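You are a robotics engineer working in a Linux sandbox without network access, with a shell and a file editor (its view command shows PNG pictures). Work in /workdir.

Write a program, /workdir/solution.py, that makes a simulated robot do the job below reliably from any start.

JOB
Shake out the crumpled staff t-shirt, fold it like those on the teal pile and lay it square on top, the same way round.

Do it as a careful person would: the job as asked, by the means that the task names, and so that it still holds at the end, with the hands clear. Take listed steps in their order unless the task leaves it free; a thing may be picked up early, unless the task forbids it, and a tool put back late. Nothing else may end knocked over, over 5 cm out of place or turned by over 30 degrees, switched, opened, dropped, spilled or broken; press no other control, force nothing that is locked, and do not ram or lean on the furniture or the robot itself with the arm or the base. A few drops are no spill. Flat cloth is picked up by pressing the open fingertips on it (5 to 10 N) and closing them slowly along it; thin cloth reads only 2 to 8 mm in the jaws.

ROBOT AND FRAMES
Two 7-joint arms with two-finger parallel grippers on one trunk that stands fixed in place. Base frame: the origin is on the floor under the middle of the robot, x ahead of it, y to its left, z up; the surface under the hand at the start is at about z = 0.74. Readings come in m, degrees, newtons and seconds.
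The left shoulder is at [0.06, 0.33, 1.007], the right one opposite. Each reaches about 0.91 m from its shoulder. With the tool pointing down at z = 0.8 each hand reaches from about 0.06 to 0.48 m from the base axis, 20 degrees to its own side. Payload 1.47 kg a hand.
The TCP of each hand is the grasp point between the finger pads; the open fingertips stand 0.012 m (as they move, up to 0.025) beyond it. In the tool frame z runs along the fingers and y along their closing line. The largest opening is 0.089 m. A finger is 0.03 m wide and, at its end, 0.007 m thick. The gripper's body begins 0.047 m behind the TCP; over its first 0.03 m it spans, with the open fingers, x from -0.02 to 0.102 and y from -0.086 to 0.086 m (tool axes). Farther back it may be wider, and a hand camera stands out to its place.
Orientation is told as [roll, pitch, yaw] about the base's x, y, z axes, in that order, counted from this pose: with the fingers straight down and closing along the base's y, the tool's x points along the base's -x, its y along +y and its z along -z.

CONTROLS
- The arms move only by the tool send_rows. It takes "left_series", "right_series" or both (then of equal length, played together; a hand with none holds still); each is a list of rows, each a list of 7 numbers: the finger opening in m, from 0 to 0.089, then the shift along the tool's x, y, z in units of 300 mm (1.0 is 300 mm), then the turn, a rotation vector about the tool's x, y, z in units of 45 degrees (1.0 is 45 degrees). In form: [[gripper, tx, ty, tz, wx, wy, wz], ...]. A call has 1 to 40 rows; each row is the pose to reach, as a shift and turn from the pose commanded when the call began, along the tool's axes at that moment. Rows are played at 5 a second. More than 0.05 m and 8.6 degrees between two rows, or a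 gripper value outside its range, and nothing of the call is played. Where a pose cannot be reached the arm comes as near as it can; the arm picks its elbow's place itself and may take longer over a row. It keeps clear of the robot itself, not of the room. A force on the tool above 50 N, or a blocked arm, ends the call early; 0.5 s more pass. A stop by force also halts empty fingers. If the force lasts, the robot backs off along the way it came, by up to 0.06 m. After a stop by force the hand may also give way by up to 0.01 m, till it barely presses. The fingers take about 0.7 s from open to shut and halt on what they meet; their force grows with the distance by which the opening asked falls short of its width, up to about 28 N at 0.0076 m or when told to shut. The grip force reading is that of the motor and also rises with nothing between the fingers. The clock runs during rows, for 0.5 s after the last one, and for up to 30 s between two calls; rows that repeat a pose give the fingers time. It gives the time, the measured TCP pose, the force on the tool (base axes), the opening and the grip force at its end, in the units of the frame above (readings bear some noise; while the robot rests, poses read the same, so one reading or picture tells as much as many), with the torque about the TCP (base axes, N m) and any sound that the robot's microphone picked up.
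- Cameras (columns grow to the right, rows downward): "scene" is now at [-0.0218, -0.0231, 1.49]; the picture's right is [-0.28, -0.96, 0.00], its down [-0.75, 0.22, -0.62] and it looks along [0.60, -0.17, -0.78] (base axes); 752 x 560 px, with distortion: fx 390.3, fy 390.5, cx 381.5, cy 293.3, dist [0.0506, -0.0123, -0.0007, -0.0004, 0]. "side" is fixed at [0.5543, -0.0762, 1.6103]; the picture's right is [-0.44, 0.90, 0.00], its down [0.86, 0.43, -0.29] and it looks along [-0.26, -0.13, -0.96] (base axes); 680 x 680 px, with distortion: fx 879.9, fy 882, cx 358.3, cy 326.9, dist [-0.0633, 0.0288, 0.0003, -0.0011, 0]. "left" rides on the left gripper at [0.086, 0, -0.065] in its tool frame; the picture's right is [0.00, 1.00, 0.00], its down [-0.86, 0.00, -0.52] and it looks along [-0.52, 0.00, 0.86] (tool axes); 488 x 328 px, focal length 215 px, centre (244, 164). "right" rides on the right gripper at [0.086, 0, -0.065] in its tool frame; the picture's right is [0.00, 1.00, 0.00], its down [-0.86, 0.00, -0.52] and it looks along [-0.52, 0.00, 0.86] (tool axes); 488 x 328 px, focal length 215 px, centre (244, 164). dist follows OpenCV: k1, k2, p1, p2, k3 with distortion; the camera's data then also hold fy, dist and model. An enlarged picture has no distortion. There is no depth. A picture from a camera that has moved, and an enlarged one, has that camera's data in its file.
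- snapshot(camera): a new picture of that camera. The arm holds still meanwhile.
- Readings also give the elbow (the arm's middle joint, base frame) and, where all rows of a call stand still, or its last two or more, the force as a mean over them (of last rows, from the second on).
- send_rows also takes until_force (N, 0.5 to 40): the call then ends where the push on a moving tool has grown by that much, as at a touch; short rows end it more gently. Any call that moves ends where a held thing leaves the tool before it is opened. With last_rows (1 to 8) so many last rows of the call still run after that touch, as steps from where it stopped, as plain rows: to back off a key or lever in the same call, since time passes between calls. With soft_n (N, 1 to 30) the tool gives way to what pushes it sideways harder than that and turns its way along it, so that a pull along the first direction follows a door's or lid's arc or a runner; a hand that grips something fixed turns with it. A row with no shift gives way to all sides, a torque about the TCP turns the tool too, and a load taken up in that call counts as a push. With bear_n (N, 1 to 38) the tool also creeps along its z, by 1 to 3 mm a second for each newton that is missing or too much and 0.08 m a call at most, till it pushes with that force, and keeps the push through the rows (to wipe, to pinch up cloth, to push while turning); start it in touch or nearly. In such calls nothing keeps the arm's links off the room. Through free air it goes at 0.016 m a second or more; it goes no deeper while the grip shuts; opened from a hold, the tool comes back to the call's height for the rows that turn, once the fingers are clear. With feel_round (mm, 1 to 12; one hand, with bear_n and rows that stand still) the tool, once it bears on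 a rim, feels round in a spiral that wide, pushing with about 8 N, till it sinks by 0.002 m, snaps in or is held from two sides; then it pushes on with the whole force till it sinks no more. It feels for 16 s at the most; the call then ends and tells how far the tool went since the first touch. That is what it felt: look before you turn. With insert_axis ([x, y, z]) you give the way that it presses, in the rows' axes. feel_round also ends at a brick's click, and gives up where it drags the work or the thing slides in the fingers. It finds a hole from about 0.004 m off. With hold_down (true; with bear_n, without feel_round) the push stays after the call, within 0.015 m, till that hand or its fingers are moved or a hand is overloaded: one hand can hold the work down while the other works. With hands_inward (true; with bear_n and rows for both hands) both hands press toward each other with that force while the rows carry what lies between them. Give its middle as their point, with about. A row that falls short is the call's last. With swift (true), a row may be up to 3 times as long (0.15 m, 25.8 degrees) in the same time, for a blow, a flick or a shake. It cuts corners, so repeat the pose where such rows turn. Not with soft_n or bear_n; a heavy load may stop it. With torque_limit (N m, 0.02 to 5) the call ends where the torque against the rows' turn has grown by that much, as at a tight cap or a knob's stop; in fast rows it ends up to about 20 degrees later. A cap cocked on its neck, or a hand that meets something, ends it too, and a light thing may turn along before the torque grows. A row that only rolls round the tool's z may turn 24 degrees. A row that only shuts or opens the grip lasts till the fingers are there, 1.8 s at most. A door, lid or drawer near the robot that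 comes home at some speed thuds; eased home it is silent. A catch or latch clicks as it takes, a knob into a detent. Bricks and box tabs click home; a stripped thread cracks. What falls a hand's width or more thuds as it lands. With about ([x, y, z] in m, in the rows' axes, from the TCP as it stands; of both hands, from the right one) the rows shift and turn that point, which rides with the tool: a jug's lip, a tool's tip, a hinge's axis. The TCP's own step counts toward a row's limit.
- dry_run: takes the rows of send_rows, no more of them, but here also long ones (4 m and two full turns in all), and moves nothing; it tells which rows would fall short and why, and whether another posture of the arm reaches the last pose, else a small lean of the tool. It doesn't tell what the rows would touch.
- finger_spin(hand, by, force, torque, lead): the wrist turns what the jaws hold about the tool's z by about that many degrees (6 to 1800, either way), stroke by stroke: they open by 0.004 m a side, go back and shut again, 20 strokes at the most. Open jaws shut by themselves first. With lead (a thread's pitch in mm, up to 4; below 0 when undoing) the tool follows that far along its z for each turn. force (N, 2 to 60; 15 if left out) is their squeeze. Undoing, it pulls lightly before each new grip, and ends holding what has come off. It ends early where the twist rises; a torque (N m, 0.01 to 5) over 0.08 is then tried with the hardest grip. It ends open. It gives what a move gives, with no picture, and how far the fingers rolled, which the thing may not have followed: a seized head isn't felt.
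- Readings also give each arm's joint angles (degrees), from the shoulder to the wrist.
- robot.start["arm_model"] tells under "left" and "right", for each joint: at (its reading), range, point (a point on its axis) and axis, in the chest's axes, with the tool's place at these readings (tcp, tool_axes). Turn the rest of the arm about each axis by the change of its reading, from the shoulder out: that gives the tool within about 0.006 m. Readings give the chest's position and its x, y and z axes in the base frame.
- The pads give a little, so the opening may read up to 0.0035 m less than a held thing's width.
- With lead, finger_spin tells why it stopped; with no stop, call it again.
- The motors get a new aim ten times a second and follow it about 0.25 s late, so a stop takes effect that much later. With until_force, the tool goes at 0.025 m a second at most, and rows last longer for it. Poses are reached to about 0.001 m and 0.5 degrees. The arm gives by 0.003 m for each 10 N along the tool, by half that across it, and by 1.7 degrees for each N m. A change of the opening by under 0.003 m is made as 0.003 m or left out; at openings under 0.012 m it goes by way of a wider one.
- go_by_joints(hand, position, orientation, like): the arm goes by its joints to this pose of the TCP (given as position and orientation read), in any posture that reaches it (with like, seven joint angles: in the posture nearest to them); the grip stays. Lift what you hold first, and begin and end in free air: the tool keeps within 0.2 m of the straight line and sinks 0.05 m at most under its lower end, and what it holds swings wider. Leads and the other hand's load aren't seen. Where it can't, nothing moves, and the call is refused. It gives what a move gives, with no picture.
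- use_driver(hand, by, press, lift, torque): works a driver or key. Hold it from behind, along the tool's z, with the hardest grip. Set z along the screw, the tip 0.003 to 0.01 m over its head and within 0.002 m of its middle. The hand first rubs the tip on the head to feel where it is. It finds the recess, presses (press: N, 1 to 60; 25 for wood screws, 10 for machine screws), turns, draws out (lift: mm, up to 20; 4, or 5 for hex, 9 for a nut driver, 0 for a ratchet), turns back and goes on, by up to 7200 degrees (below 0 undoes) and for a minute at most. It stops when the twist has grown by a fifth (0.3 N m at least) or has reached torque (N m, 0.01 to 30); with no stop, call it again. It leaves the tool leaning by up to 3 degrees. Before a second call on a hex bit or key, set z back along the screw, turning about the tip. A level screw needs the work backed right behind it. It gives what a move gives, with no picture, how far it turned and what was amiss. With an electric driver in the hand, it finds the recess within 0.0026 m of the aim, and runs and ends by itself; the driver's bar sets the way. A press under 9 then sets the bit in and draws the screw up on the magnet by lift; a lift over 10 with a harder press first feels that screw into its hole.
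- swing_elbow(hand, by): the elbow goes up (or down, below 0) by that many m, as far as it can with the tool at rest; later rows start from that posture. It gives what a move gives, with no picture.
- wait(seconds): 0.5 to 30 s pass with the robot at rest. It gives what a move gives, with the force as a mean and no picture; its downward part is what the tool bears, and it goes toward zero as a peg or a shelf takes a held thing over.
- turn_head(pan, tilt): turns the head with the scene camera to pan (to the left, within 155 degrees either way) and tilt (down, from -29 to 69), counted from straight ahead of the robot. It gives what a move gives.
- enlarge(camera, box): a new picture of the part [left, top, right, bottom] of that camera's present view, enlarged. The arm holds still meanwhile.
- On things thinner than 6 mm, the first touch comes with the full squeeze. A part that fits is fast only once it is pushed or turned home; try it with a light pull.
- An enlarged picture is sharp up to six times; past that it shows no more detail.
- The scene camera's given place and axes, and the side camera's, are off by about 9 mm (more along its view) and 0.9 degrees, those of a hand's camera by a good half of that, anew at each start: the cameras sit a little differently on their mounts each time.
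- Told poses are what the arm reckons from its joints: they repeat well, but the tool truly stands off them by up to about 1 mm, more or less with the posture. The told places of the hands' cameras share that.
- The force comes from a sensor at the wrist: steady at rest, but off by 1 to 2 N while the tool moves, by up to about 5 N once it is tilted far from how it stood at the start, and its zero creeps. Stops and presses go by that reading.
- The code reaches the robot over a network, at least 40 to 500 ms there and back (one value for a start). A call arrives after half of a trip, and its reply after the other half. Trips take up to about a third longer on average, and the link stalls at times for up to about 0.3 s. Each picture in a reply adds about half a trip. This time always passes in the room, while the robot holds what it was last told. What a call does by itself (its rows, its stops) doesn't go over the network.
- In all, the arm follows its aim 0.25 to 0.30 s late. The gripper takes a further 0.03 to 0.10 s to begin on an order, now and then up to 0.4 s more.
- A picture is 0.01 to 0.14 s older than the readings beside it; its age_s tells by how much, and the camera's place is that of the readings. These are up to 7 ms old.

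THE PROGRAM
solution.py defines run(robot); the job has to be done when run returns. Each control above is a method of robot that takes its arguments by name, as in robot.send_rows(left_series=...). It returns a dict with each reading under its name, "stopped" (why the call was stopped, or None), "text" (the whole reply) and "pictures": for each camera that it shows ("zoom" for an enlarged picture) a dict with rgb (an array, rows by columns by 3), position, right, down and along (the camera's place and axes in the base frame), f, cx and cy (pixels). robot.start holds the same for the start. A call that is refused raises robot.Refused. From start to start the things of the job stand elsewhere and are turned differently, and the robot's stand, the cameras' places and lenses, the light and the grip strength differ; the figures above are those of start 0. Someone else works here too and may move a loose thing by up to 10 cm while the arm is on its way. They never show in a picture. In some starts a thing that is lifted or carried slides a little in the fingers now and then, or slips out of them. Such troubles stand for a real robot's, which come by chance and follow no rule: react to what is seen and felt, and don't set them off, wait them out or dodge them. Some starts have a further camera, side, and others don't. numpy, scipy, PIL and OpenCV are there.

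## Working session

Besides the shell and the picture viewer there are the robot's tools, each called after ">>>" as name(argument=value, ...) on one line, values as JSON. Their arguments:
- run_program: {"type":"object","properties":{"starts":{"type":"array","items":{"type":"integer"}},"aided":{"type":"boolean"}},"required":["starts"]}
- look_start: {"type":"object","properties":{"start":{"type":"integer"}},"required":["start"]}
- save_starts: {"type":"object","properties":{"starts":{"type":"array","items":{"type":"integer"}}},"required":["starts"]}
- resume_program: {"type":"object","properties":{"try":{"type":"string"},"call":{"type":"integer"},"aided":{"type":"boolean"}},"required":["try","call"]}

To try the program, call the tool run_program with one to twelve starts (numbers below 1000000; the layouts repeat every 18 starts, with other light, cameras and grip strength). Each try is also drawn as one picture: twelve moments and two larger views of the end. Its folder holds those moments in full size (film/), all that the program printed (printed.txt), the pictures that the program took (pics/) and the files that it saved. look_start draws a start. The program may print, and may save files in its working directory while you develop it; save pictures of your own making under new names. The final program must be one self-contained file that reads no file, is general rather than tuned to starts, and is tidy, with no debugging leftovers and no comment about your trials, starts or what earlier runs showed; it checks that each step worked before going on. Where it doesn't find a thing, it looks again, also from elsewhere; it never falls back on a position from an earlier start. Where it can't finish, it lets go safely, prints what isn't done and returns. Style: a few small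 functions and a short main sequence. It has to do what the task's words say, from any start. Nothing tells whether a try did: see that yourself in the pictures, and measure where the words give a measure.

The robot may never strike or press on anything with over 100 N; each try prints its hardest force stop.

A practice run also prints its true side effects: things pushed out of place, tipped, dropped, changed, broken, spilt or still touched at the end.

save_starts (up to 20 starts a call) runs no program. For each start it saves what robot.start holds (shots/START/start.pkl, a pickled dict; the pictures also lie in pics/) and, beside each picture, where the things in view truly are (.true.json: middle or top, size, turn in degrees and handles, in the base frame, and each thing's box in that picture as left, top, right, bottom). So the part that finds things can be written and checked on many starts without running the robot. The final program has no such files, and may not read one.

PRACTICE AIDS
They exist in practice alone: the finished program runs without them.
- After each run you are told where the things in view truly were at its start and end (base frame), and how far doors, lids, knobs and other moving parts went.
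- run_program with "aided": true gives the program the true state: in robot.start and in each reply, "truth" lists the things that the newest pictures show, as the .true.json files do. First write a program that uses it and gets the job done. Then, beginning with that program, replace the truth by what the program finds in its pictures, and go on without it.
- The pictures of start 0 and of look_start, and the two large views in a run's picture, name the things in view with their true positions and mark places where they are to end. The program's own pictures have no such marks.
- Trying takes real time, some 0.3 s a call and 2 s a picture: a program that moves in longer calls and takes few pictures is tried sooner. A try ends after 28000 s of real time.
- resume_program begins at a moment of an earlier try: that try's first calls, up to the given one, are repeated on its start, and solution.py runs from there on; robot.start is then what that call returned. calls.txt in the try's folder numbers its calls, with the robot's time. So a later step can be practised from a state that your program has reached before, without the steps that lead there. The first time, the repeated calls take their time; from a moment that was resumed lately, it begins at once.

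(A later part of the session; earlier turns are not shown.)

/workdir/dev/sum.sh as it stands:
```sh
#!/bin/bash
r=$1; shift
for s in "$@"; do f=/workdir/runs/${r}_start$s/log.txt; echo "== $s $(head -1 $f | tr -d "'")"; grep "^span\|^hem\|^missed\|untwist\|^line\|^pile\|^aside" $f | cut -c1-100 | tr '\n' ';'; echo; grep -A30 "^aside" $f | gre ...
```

View /workdir/dev/m.png

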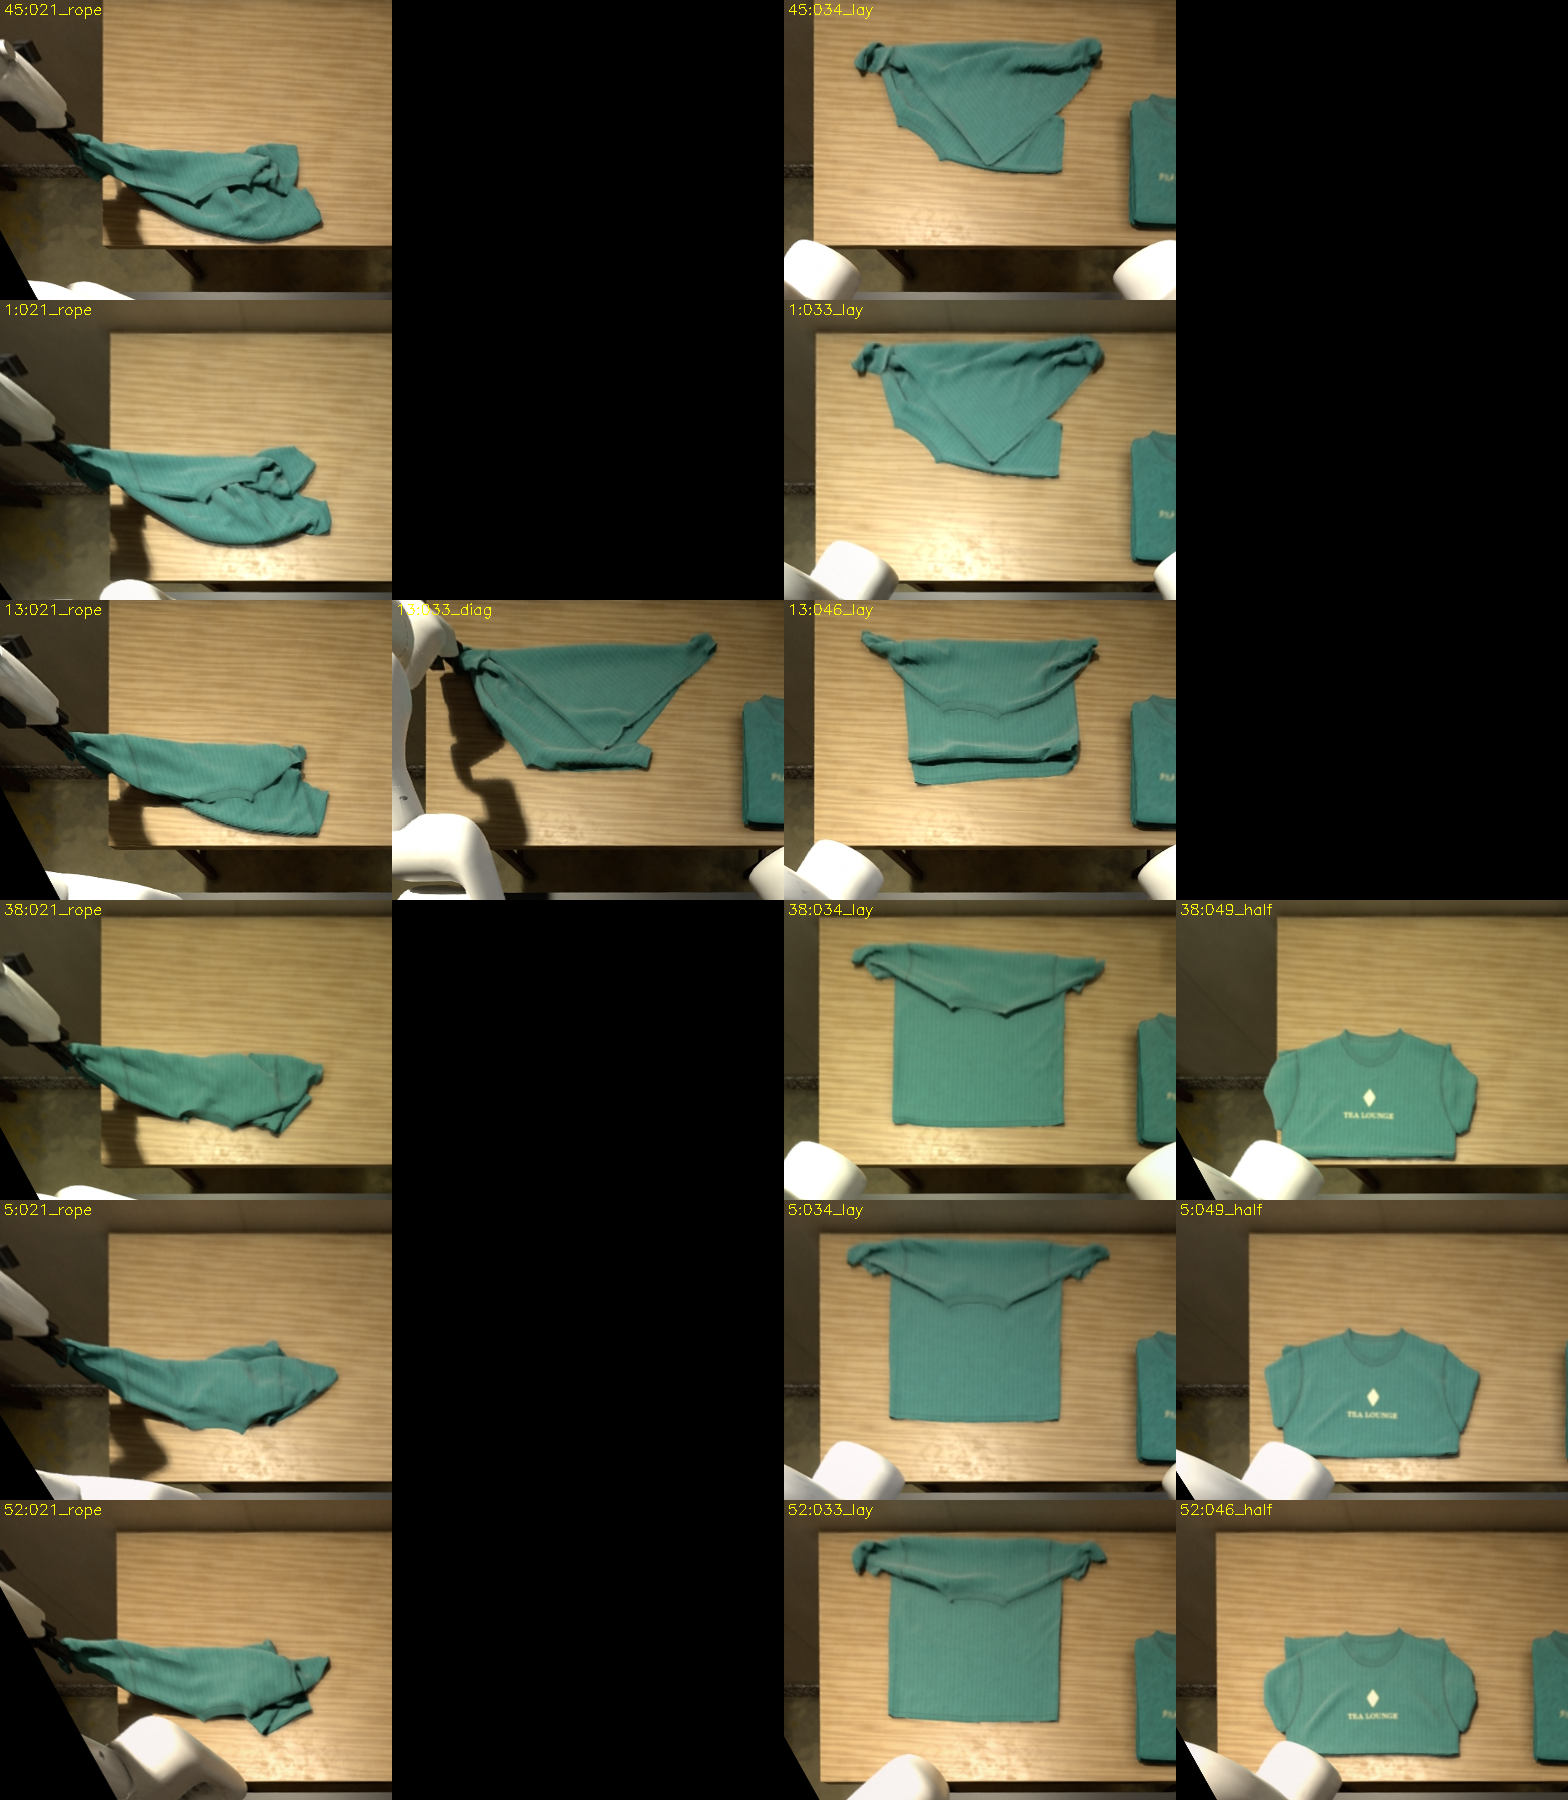

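```bash
cd /workdir && dev/sum.sh 012 3 40 52 38 5 | grep -v "^span"; python3 dev/kv.py 012 "[3,40,52,38,5]" pushed,hang2,done "res=0.002,w=0.9,x0=0.15,x1=0.8,raw=('hang2','up','down')"
```

```text
== 3 3 {yaw: 180, inset: 0.015, wn: 0.04, sweep: 0, mid: 0.355, still: 1, step: 0.08, shakes2: 0, land: -0.02, pull: 0.008, bite: 0.045, f: 7, u: (0.132, 0.122), end: 0.112, ll: 20, w: 0.06}
60 send_rows 161.3 r36 | l [0.281, 0.107, 0.745] F[-0.2, -1.7, 6.3] o0.004 | r [0.559, 0.124, 0.745] F[2.3, 0.2, 6.6] o0.0061 
61 send_rows 163.8 r58 | l [0.28, 0.109, 0.797] F[0.5, -0.5, 0.1] o0.0036 | r [0.555, 0.123, 0.793] F[-0.4, -0.6, -0.6] o0.004 
63 send_rows 167.4 r54 | l [0.3, 0.108, 1.299] F[1.9, 0.2, -1.4] o0.0032 | r [0.587, 0.126, 1.299] F[0.0, 1.3, -0.1] o0.004 
== 40 4 {yaw: 180, inset: 0.015, wn: 0.04, sweep: 0, mid: 0.355, still: 1, step: 0.035, shakes2: 0, land: -0.005, pull: 0.003, bite: 0.045, f: 7, u: (0.132, 0.122), end: 0.112, ll: 20, w: 0.06}
72 send_rows 206.9 r21 | l [0.277, 0.148, 0.745] F[0.5, 1.5, 6.0] o0.0032 | r [0.563, 0.146, 0.745] F[2.0, 0.2, 6.1] o0.0036 
73 send_rows 208.5 r12 | l [0.276, 0.149, 0.798] F[0.4, 0.2, -0.2] o0.0029 | r [0.56, 0.146, 0.793] F[-0.4, 0.2, -0.3] o0.0036 
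75 send_rows 213.0 r28 | l [0.279, 0.15, 1.298] F[1.2, -0.6, -0.5] o0.0029 | r [0.566, 0.167, 1.299] F[-2.0, 1.8, -0.9] o0.0036 
== 52 16 {yaw: 90, inset: 0.002, wn: 0.035, sweep: 1, mid: 0.345, still: 1, step: 0.08, shakes2: 1, land: -0.005, pull: 0.008, bite: 0.035, f: 7, u: (0.132, 0.122), end: 0.112, ll: 20, w: 0.05}
58 send_rows 156.4 r31 | l [0.287, 0.124, 0.745] F[-1.9, 0.3, 7.8] o0.0072 | r [0.563, 0.14, 0.746] F[1.7, 0.0, 6.2] o0.004 
59 send_rows 157.8 r16 | l [0.286, 0.125, 0.797] F[0.7, 0.5, -0.4] o0.0025 | r [0.56, 0.139, 0.793] F[0.0, -0.1, -0.4] o0.0036 
61 send_rows 161.5 r41 | l [0.269, 0.122, 1.299] F[0.0, 0.3, -2.3] o0.0025 | r [0.551, 0.144, 1.3] F[-0.6, 0.0, -1.0] o0.0036 
== 38 2 {yaw: 180, inset: 0.022, wn: 0.04, sweep: 0, mid: 0.355, still: 1, step: 0.035, shakes2: 0, land: -0.02, pull: 0.008, bite: 0.045, f: 7, u: (0.132, 0.122), end: 0.112, ll: 20, w: 0.06}
60 send_rows 161.6 r36 | l [0.282, 0.105, 0.745] F[-0.8, 0.6, 7.6] o0.004 | r [0.557, 0.117, 0.745] F[0.9, 0.6, 6.8] o0.004 
61 send_rows 163.6 r20 | l [0.281, 0.106, 0.798] F[0.7, 0.1, -0.4] o0.0036 | r [0.556, 0.117, 0.795] F[-1.1, 0.4, -0.2] o0.0036 
63 send_rows 167.0 r29 | l [0.3, 0.108, 1.299] F[1.9, -0.1, -1.5] o0.0036 | r [0.583, 0.127, 1.299] F[-1.0, -0.1, -0.6] o0.0036 
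== 5 5 {yaw: 135, inset: 0.012, wn: 0.04, sweep: 0, mid: 0.355, still: 1, step: 0.035, shakes2: 0, land: 0.01, pull: 0.003, bite: 0.045, f: 7, u: (0.132, 0.122), end: 0.112, ll: 20, w: 0.06}
61 send_rows 156.2 r36 | l [0.276, 0.115, 0.745] F[1.4, 2.5, 7.3] o0.006 | r [0.558, 0.128, 0.745] F[1.5, -0.7, 5.8] o0.0036 
62 send_rows 158.3 r23 | l [0.274, 0.116, 0.798] F[0.6, 0.5, -0.6] o0.0032 | r [0.554, 0.128, 0.793] F[-0.4, -0.1, -0.3] o0.0036 
64 send_rows 161.8 r34 | l [0.281, 0.114, 1.298] F[1.4, 0.4, -1.1] o0.0032 | r [0.566, 0.13, 1.299] F[-1.8, 0.1, -2.6] o0.0036 
```

View /workdir/dev/m.png

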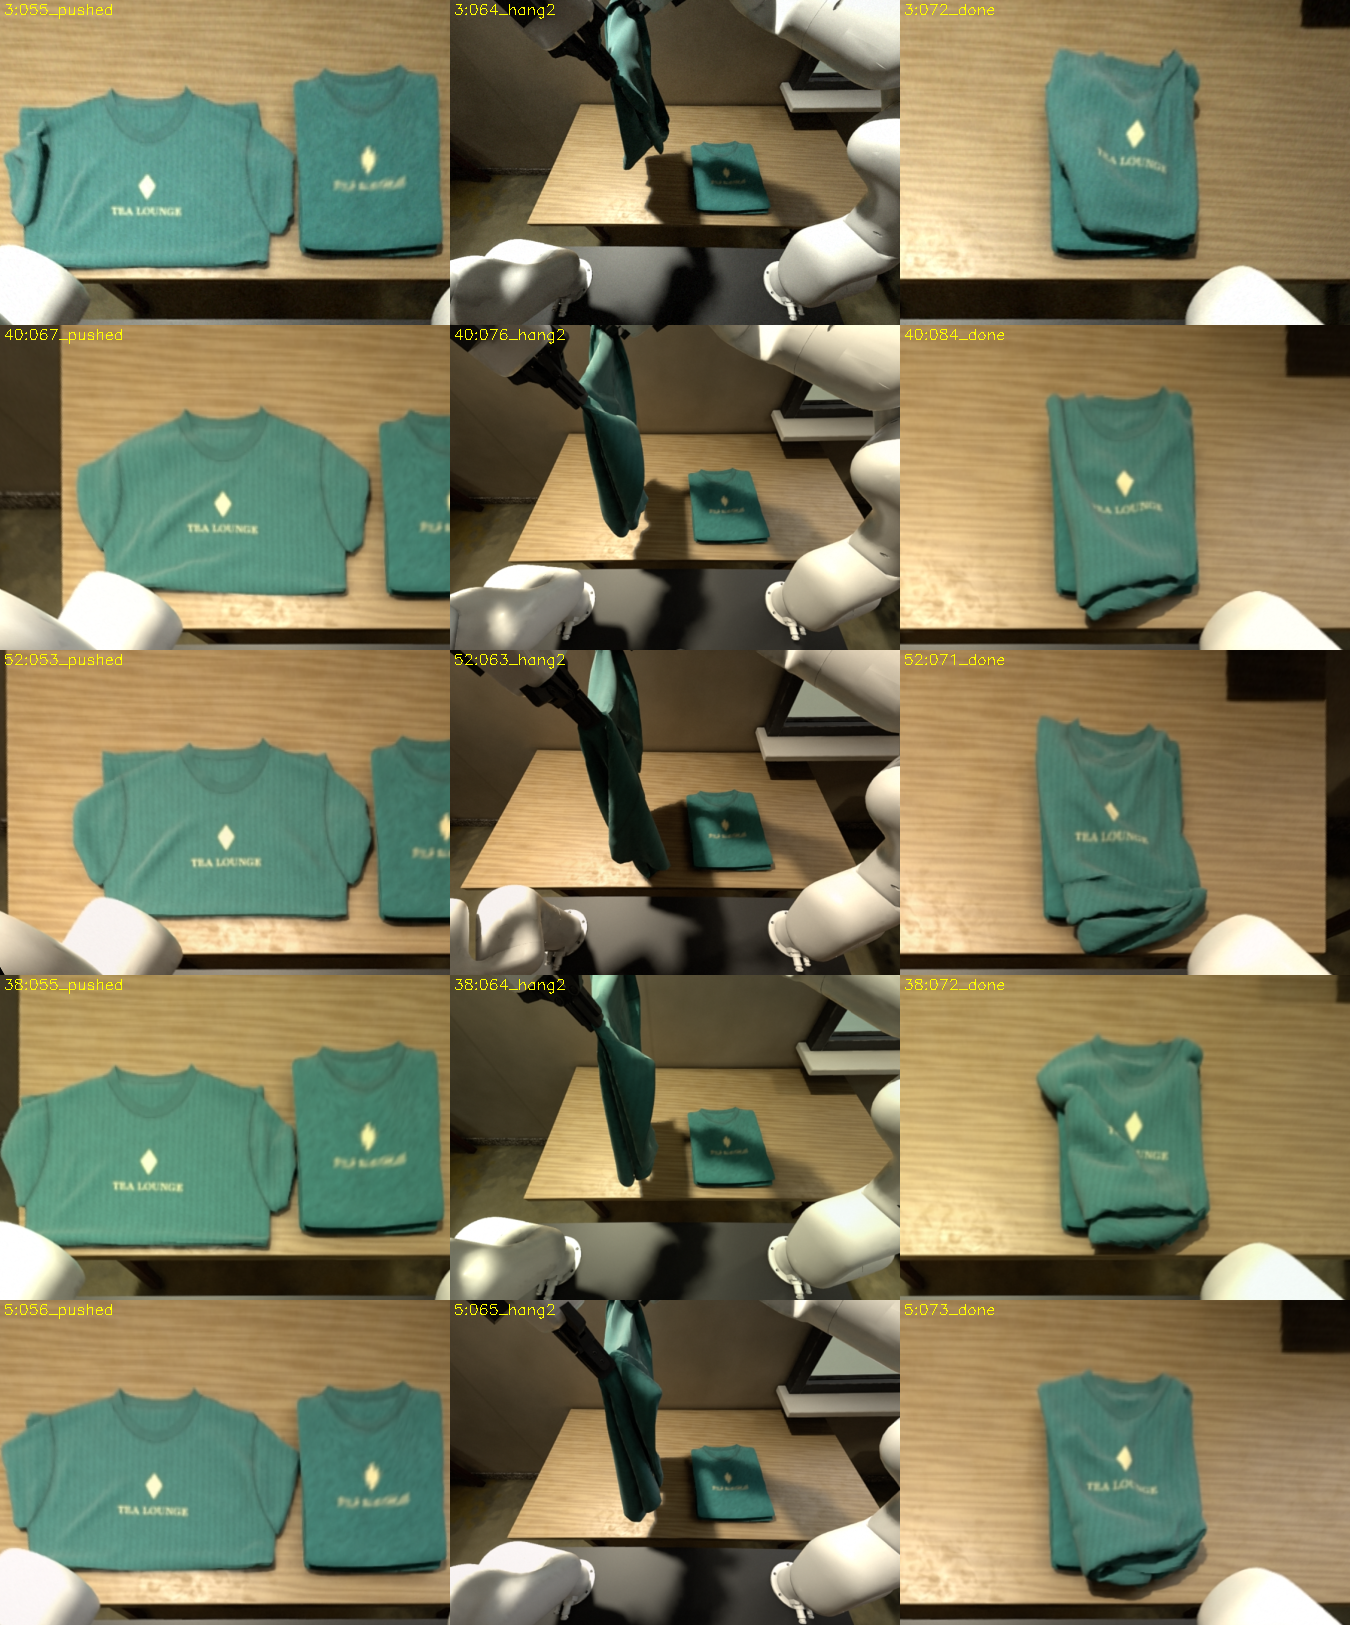

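```bash
cd /workdir && for s in 48 42 47 44 3 40 52 38 5; do echo "== $s"; grep -B2 "KEEP hang2\|KEEP up\|KEEP down" runs/012_start$s/log.txt | grep -v "KEEP\|^--" | sed 's/snapshot [0-9.]* r[0-9]*//; s/o0\.[0-9]*//g' | cut -c1-170; done
```

```text
== 48
62  | l [0.431, 0.022, 0.797] F[-4.4, 0.8, -10.0]  | r [0.717, 0.039, 0.79] F[-0.8, 0.3, -0.5]  
   TRUE [[0.735, 0.388, 0.742], [0.735, -0.029, 0.742], [0.578, -0.091, 0.741], [0.575, 0.401, 0.728]] [0.743, 0.14, 0.748] 0.46 0.811
65  | l [0.414, 0.022, 1.299] F[0.7, 1.0, -1.2]  | r [0.705, 0.036, 1.299] F[-2.1, 0.0, -1.0]  
   TRUE [[0.73, 0.015, 0.933], [0.736, -0.009, 1.23], [0.592, -0.028, 1.093], [0.608, 0.038, 0.812]] [0.716, 0.045, 1.186] 0.08 1.309
68  | l [0.419, -0.362, 0.805] F[0.0, 1.0, 0.5]  | r [0.714, -0.345, 0.803] F[-0.9, 0.9, 0.5]  
   TRUE [[0.724, -0.245, 0.781], [0.743, -0.323, 0.781], [0.607, -0.189, 0.79], [0.616, -0.328, 0.78]] [0.727, -0.239, 0.794] 0.26 0.823
== 42
59  | l [0.286, 0.127, 0.797] F[0.4, -0.1, -0.7]  | r [0.556, 0.147, 0.793] F[-0.5, 0.2, -0.1]  
   TRUE [[0.573, 0.499, 0.742], [0.591, 0.055, 0.754], [0.451, 0.003, 0.751], [0.383, 0.534, 0.764]] [0.587, 0.252, 0.766] 0.47 0.816
61  | l [0.251, 0.124, 1.299] F[0.8, -0.1, -1.2]  | r [0.525, 0.139, 1.299] F[-0.3, 0.2, -0.3]  
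   TRUE [[0.48, 0.063, 0.998], [0.525, 0.117, 1.198], [0.424, 0.084, 1.09], [0.497, 0.186, 0.87]] [0.551, 0.144, 1.245] 0.11 1.33
64  | l [0.256, -0.294, 0.804] F[0.5, 0.4, 0.0]  | r [0.531, -0.277, 0.805] F[-0.4, 0.7, 0.6]  
   TRUE [[0.508, -0.202, 0.791], [0.519, -0.209, 0.787], [0.433, -0.121, 0.811], [0.484, -0.161, 0.791]] [0.565, -0.193, 0.783] 0.22 0.835
== 47
63  | l [0.285, 0.111, 0.797] F[0.3, 0.1, -0.4]  | r [0.566, 0.126, 0.794] F[-0.2, 0.2, -0.2]  
   TRUE [[0.576, 0.483, 0.742], [0.575, 0.043, 0.742], [0.431, -0.005, 0.742], [0.476, 0.49, 0.747]] [0.587, 0.236, 0.773] 0.48 0.817
66  | l [0.282, 0.113, 1.299] F[-0.1, 0.0, -0.8]  | r [0.566, 0.127, 1.299] F[-0.4, -0.3, -0.7]  
   TRUE [[0.539, 0.073, 0.972], [0.553, 0.093, 1.194], [0.442, 0.083, 1.081], [0.534, 0.139, 0.853]] [0.581, 0.141, 1.239] 0.11 1.327
69  | l [0.289, -0.296, 0.804] F[0.2, 0.4, 0.2]  | r [0.571, -0.28, 0.804] F[-0.2, 0.6, 0.3]  
   TRUE [[0.552, -0.202, 0.782], [0.536, -0.225, 0.786], [0.447, -0.119, 0.798], [0.541, -0.218, 0.78]] [0.602, -0.205, 0.784] 0.25 0.837
== 44
61  | l [0.38, 0.062, 0.796] F[0.2, 0.3, -0.3]  | r [0.654, 0.084, 0.792] F[-0.4, 0.0, -0.4]  
   TRUE [[0.672, 0.432, 0.747], [0.674, -0.027, 0.754], [0.537, -0.067, 0.741], [0.545, 0.451, 0.726]] [0.686, 0.169, 0.767] 0.47 0.811
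63  | l [0.401, 0.063, 1.299] F[0.7, -0.2, -0.8]  | r [0.678, 0.081, 1.299] F[-0.8, 0.4, -0.6]  
   TRUE [[0.602, -0.012, 0.96], [0.657, 0.045, 1.188], [0.549, 0.028, 1.09], [0.68, 0.14, 0.876]] [0.707, 0.1, 1.256] 0.12 1.324
66  | l [0.412, -0.344, 0.805] F[0.1, 0.2, 0.7]  | r [0.69, -0.326, 0.804] F[-0.5, 0.5, 0.2]  
   TRUE [[0.637, -0.31, 0.781], [0.666, -0.253, 0.787], [0.567, -0.189, 0.809], [0.678, -0.214, 0.78]] [0.716, -0.25, 0.782] 0.23 0.835
== 3
62  | l [0.28, 0.109, 0.797] F[0.5, -0.5, 0.1]  | r [0.555, 0.123, 0.793] F[-0.4, -0.6, -0.6]  
   TRUE [[0.575, 0.482, 0.742], [0.58, 0.034, 0.755], [0.452, 0.013, 0.741], [0.495, 0.5, 0.745]] [0.587, 0.218, 0.772] 0.46 0.829
64  | l [0.3, 0.108, 1.299] F[1.9, 0.2, -1.4]  | r [0.587, 0.126, 1.299] F[0.0, 1.3, -0.1]  
   TRUE [[0.554, 0.037, 0.991], [0.572, 0.098, 1.204], [0.466, 0.079, 1.087], [0.588, 0.176, 0.884]] [0.617, 0.132, 1.264] 0.11 1.337
67  | l [0.31, -0.313, 0.804] F[1.5, 1.1, 0.0]  | r [0.597, -0.295, 0.804] F[0.1, 1.6, 0.5]  
   TRUE [[0.58, -0.207, 0.789], [0.573, -0.241, 0.785], [0.479, -0.182, 0.803], [0.6, -0.15, 0.78]] [0.634, -0.231, 0.785] 0.25 0.842
== 40
74  | l [0.276, 0.149, 0.798] F[0.4, 0.2, -0.2]  | r [0.56, 0.146, 0.793] F[-0.4, 0.2, -0.3]  
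   TRUE [[0.526, 0.458, 0.742], [0.505, 0.027, 0.743], [0.456, 0.032, 0.744], [0.46, 0.5, 0.741]] [0.597, 0.257, 0.761] 0.46 0.816
76  | l [0.279, 0.15, 1.298] F[1.2, -0.6, -0.5]  | r [0.566, 0.167, 1.299] F[-2.0, 1.8, -0.9]  
   TRUE [[0.322, 0.153, 0.831], [0.21, 0.131, 0.969], [0.466, 0.139, 1.09], [0.523, 0.19, 0.853]] [0.583, 0.203, 1.232] 0.11 1.326
79  | l [0.291, -0.301, 0.804] F[1.3, 0.2, 0.4]  | r [0.582, -0.281, 0.804] F[-0.9, 1.3, -0.7]  
   TRUE [[0.342, -0.308, 0.787], [0.235, -0.182, 0.769], [0.479, -0.111, 0.791], [0.541, -0.241, 0.78]] [0.616, -0.177, 0.787] 0.27 0.846
== 52
60  | l [0.286, 0.125, 0.797] F[0.7, 0.5, -0.4]  | r [0.56, 0.139, 0.793] F[0.0, -0.1, -0.4]  
   TRUE [[0.59, 0.497, 0.742], [0.561, 0.077, 0.741], [0.442, 0.018, 0.741], [0.457, 0.506, 0.741]] [0.591, 0.243, 0.761] 0.49 0.808
63  | l [0.268, 0.125, 1.299] F[0.0, 0.3, -2.5]  | r [0.552, 0.143, 1.299] F[-0.5, -0.1, -1.1]  
   TRUE [[0.275, 0.119, 0.793], [0.228, 0.171, 0.972], [0.429, 0.105, 1.081], [0.511, 0.167, 0.847]] [0.58, 0.138, 1.225] 0.12 1.32
66  | l [0.282, -0.295, 0.805] F[0.5, 1.0, -0.4]  | r [0.564, -0.276, 0.804] F[-0.8, 0.1, -0.4]  
   TRUE [[0.282, -0.284, 0.782], [0.224, -0.187, 0.741], [0.442, -0.112, 0.789], [0.531, -0.231, 0.78]] [0.599, -0.179, 0.784] 0.3 0.833
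== 38
62  | l [0.281, 0.106, 0.798] F[0.7, 0.1, -0.4]  | r [0.556, 0.117, 0.795] F[-1.1, 0.4, -0.2]  
   TRUE [[0.554, 0.48, 0.752], [0.575, 0.009, 0.742], [0.449, -0.012, 0.741], [0.458, 0.483, 0.748]] [0.586, 0.212, 0.767] 0.48 0.823
64  | l [0.3, 0.108, 1.299] F[1.9, -0.1, -1.5]  | r [0.583, 0.127, 1.299] F[-1.0, -0.1, -0.6]  
   TRUE [[0.328, 0.131, 0.79], [0.244, 0.085, 0.954], [0.457, 0.094, 1.083], [0.578, 0.168, 0.878]] [0.614, 0.137, 1.258] 0.11 1.333
67  | l [0.314, -0.312, 0.804] F[0.9, 0.5, 0.4]  | r [0.595, -0.292, 0.804] F[-0.6, 0.1, -0.5]  
   TRUE [[0.341, -0.281, 0.781], [0.259, -0.209, 0.763], [0.466, -0.125, 0.803], [0.598, -0.158, 0.78]] [0.622, -0.207, 0.787] 0.27 0.848
== 5
63  | l [0.274, 0.116, 0.798] F[0.6, 0.5, -0.6]  | r [0.554, 0.128, 0.793] F[-0.4, -0.1, -0.3]  
   TRUE [[0.56, 0.483, 0.742], [0.558, 0.05, 0.742], [0.486, 0.007, 0.741], [0.495, 0.489, 0.744]] [0.586, 0.225, 0.766] 0.48 0.82
65  | l [0.281, 0.114, 1.298] F[1.4, 0.4, -1.1]  | r [0.566, 0.13, 1.299] F[-1.8, 0.1, -2.6]  
   TRUE [[0.307, 0.113, 0.795], [0.298, 0.06, 0.967], [0.433, 0.085, 1.094], [0.55, 0.172, 0.869]] [0.586, 0.127, 1.248] 0.11 1.334
68  | l [0.289, -0.298, 0.805] F[0.7, 1.3, 0.5]  | r [0.57, -0.284, 0.804] F[-0.3, 1.1, -1.1]  
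   TRUE [[0.311, -0.294, 0.78], [0.293, -0.229, 0.793], [0.441, -0.135, 0.788], [0.564, -0.217, 0.78]] [0.603, -0.196, 0.791] 0.28 0.846
```

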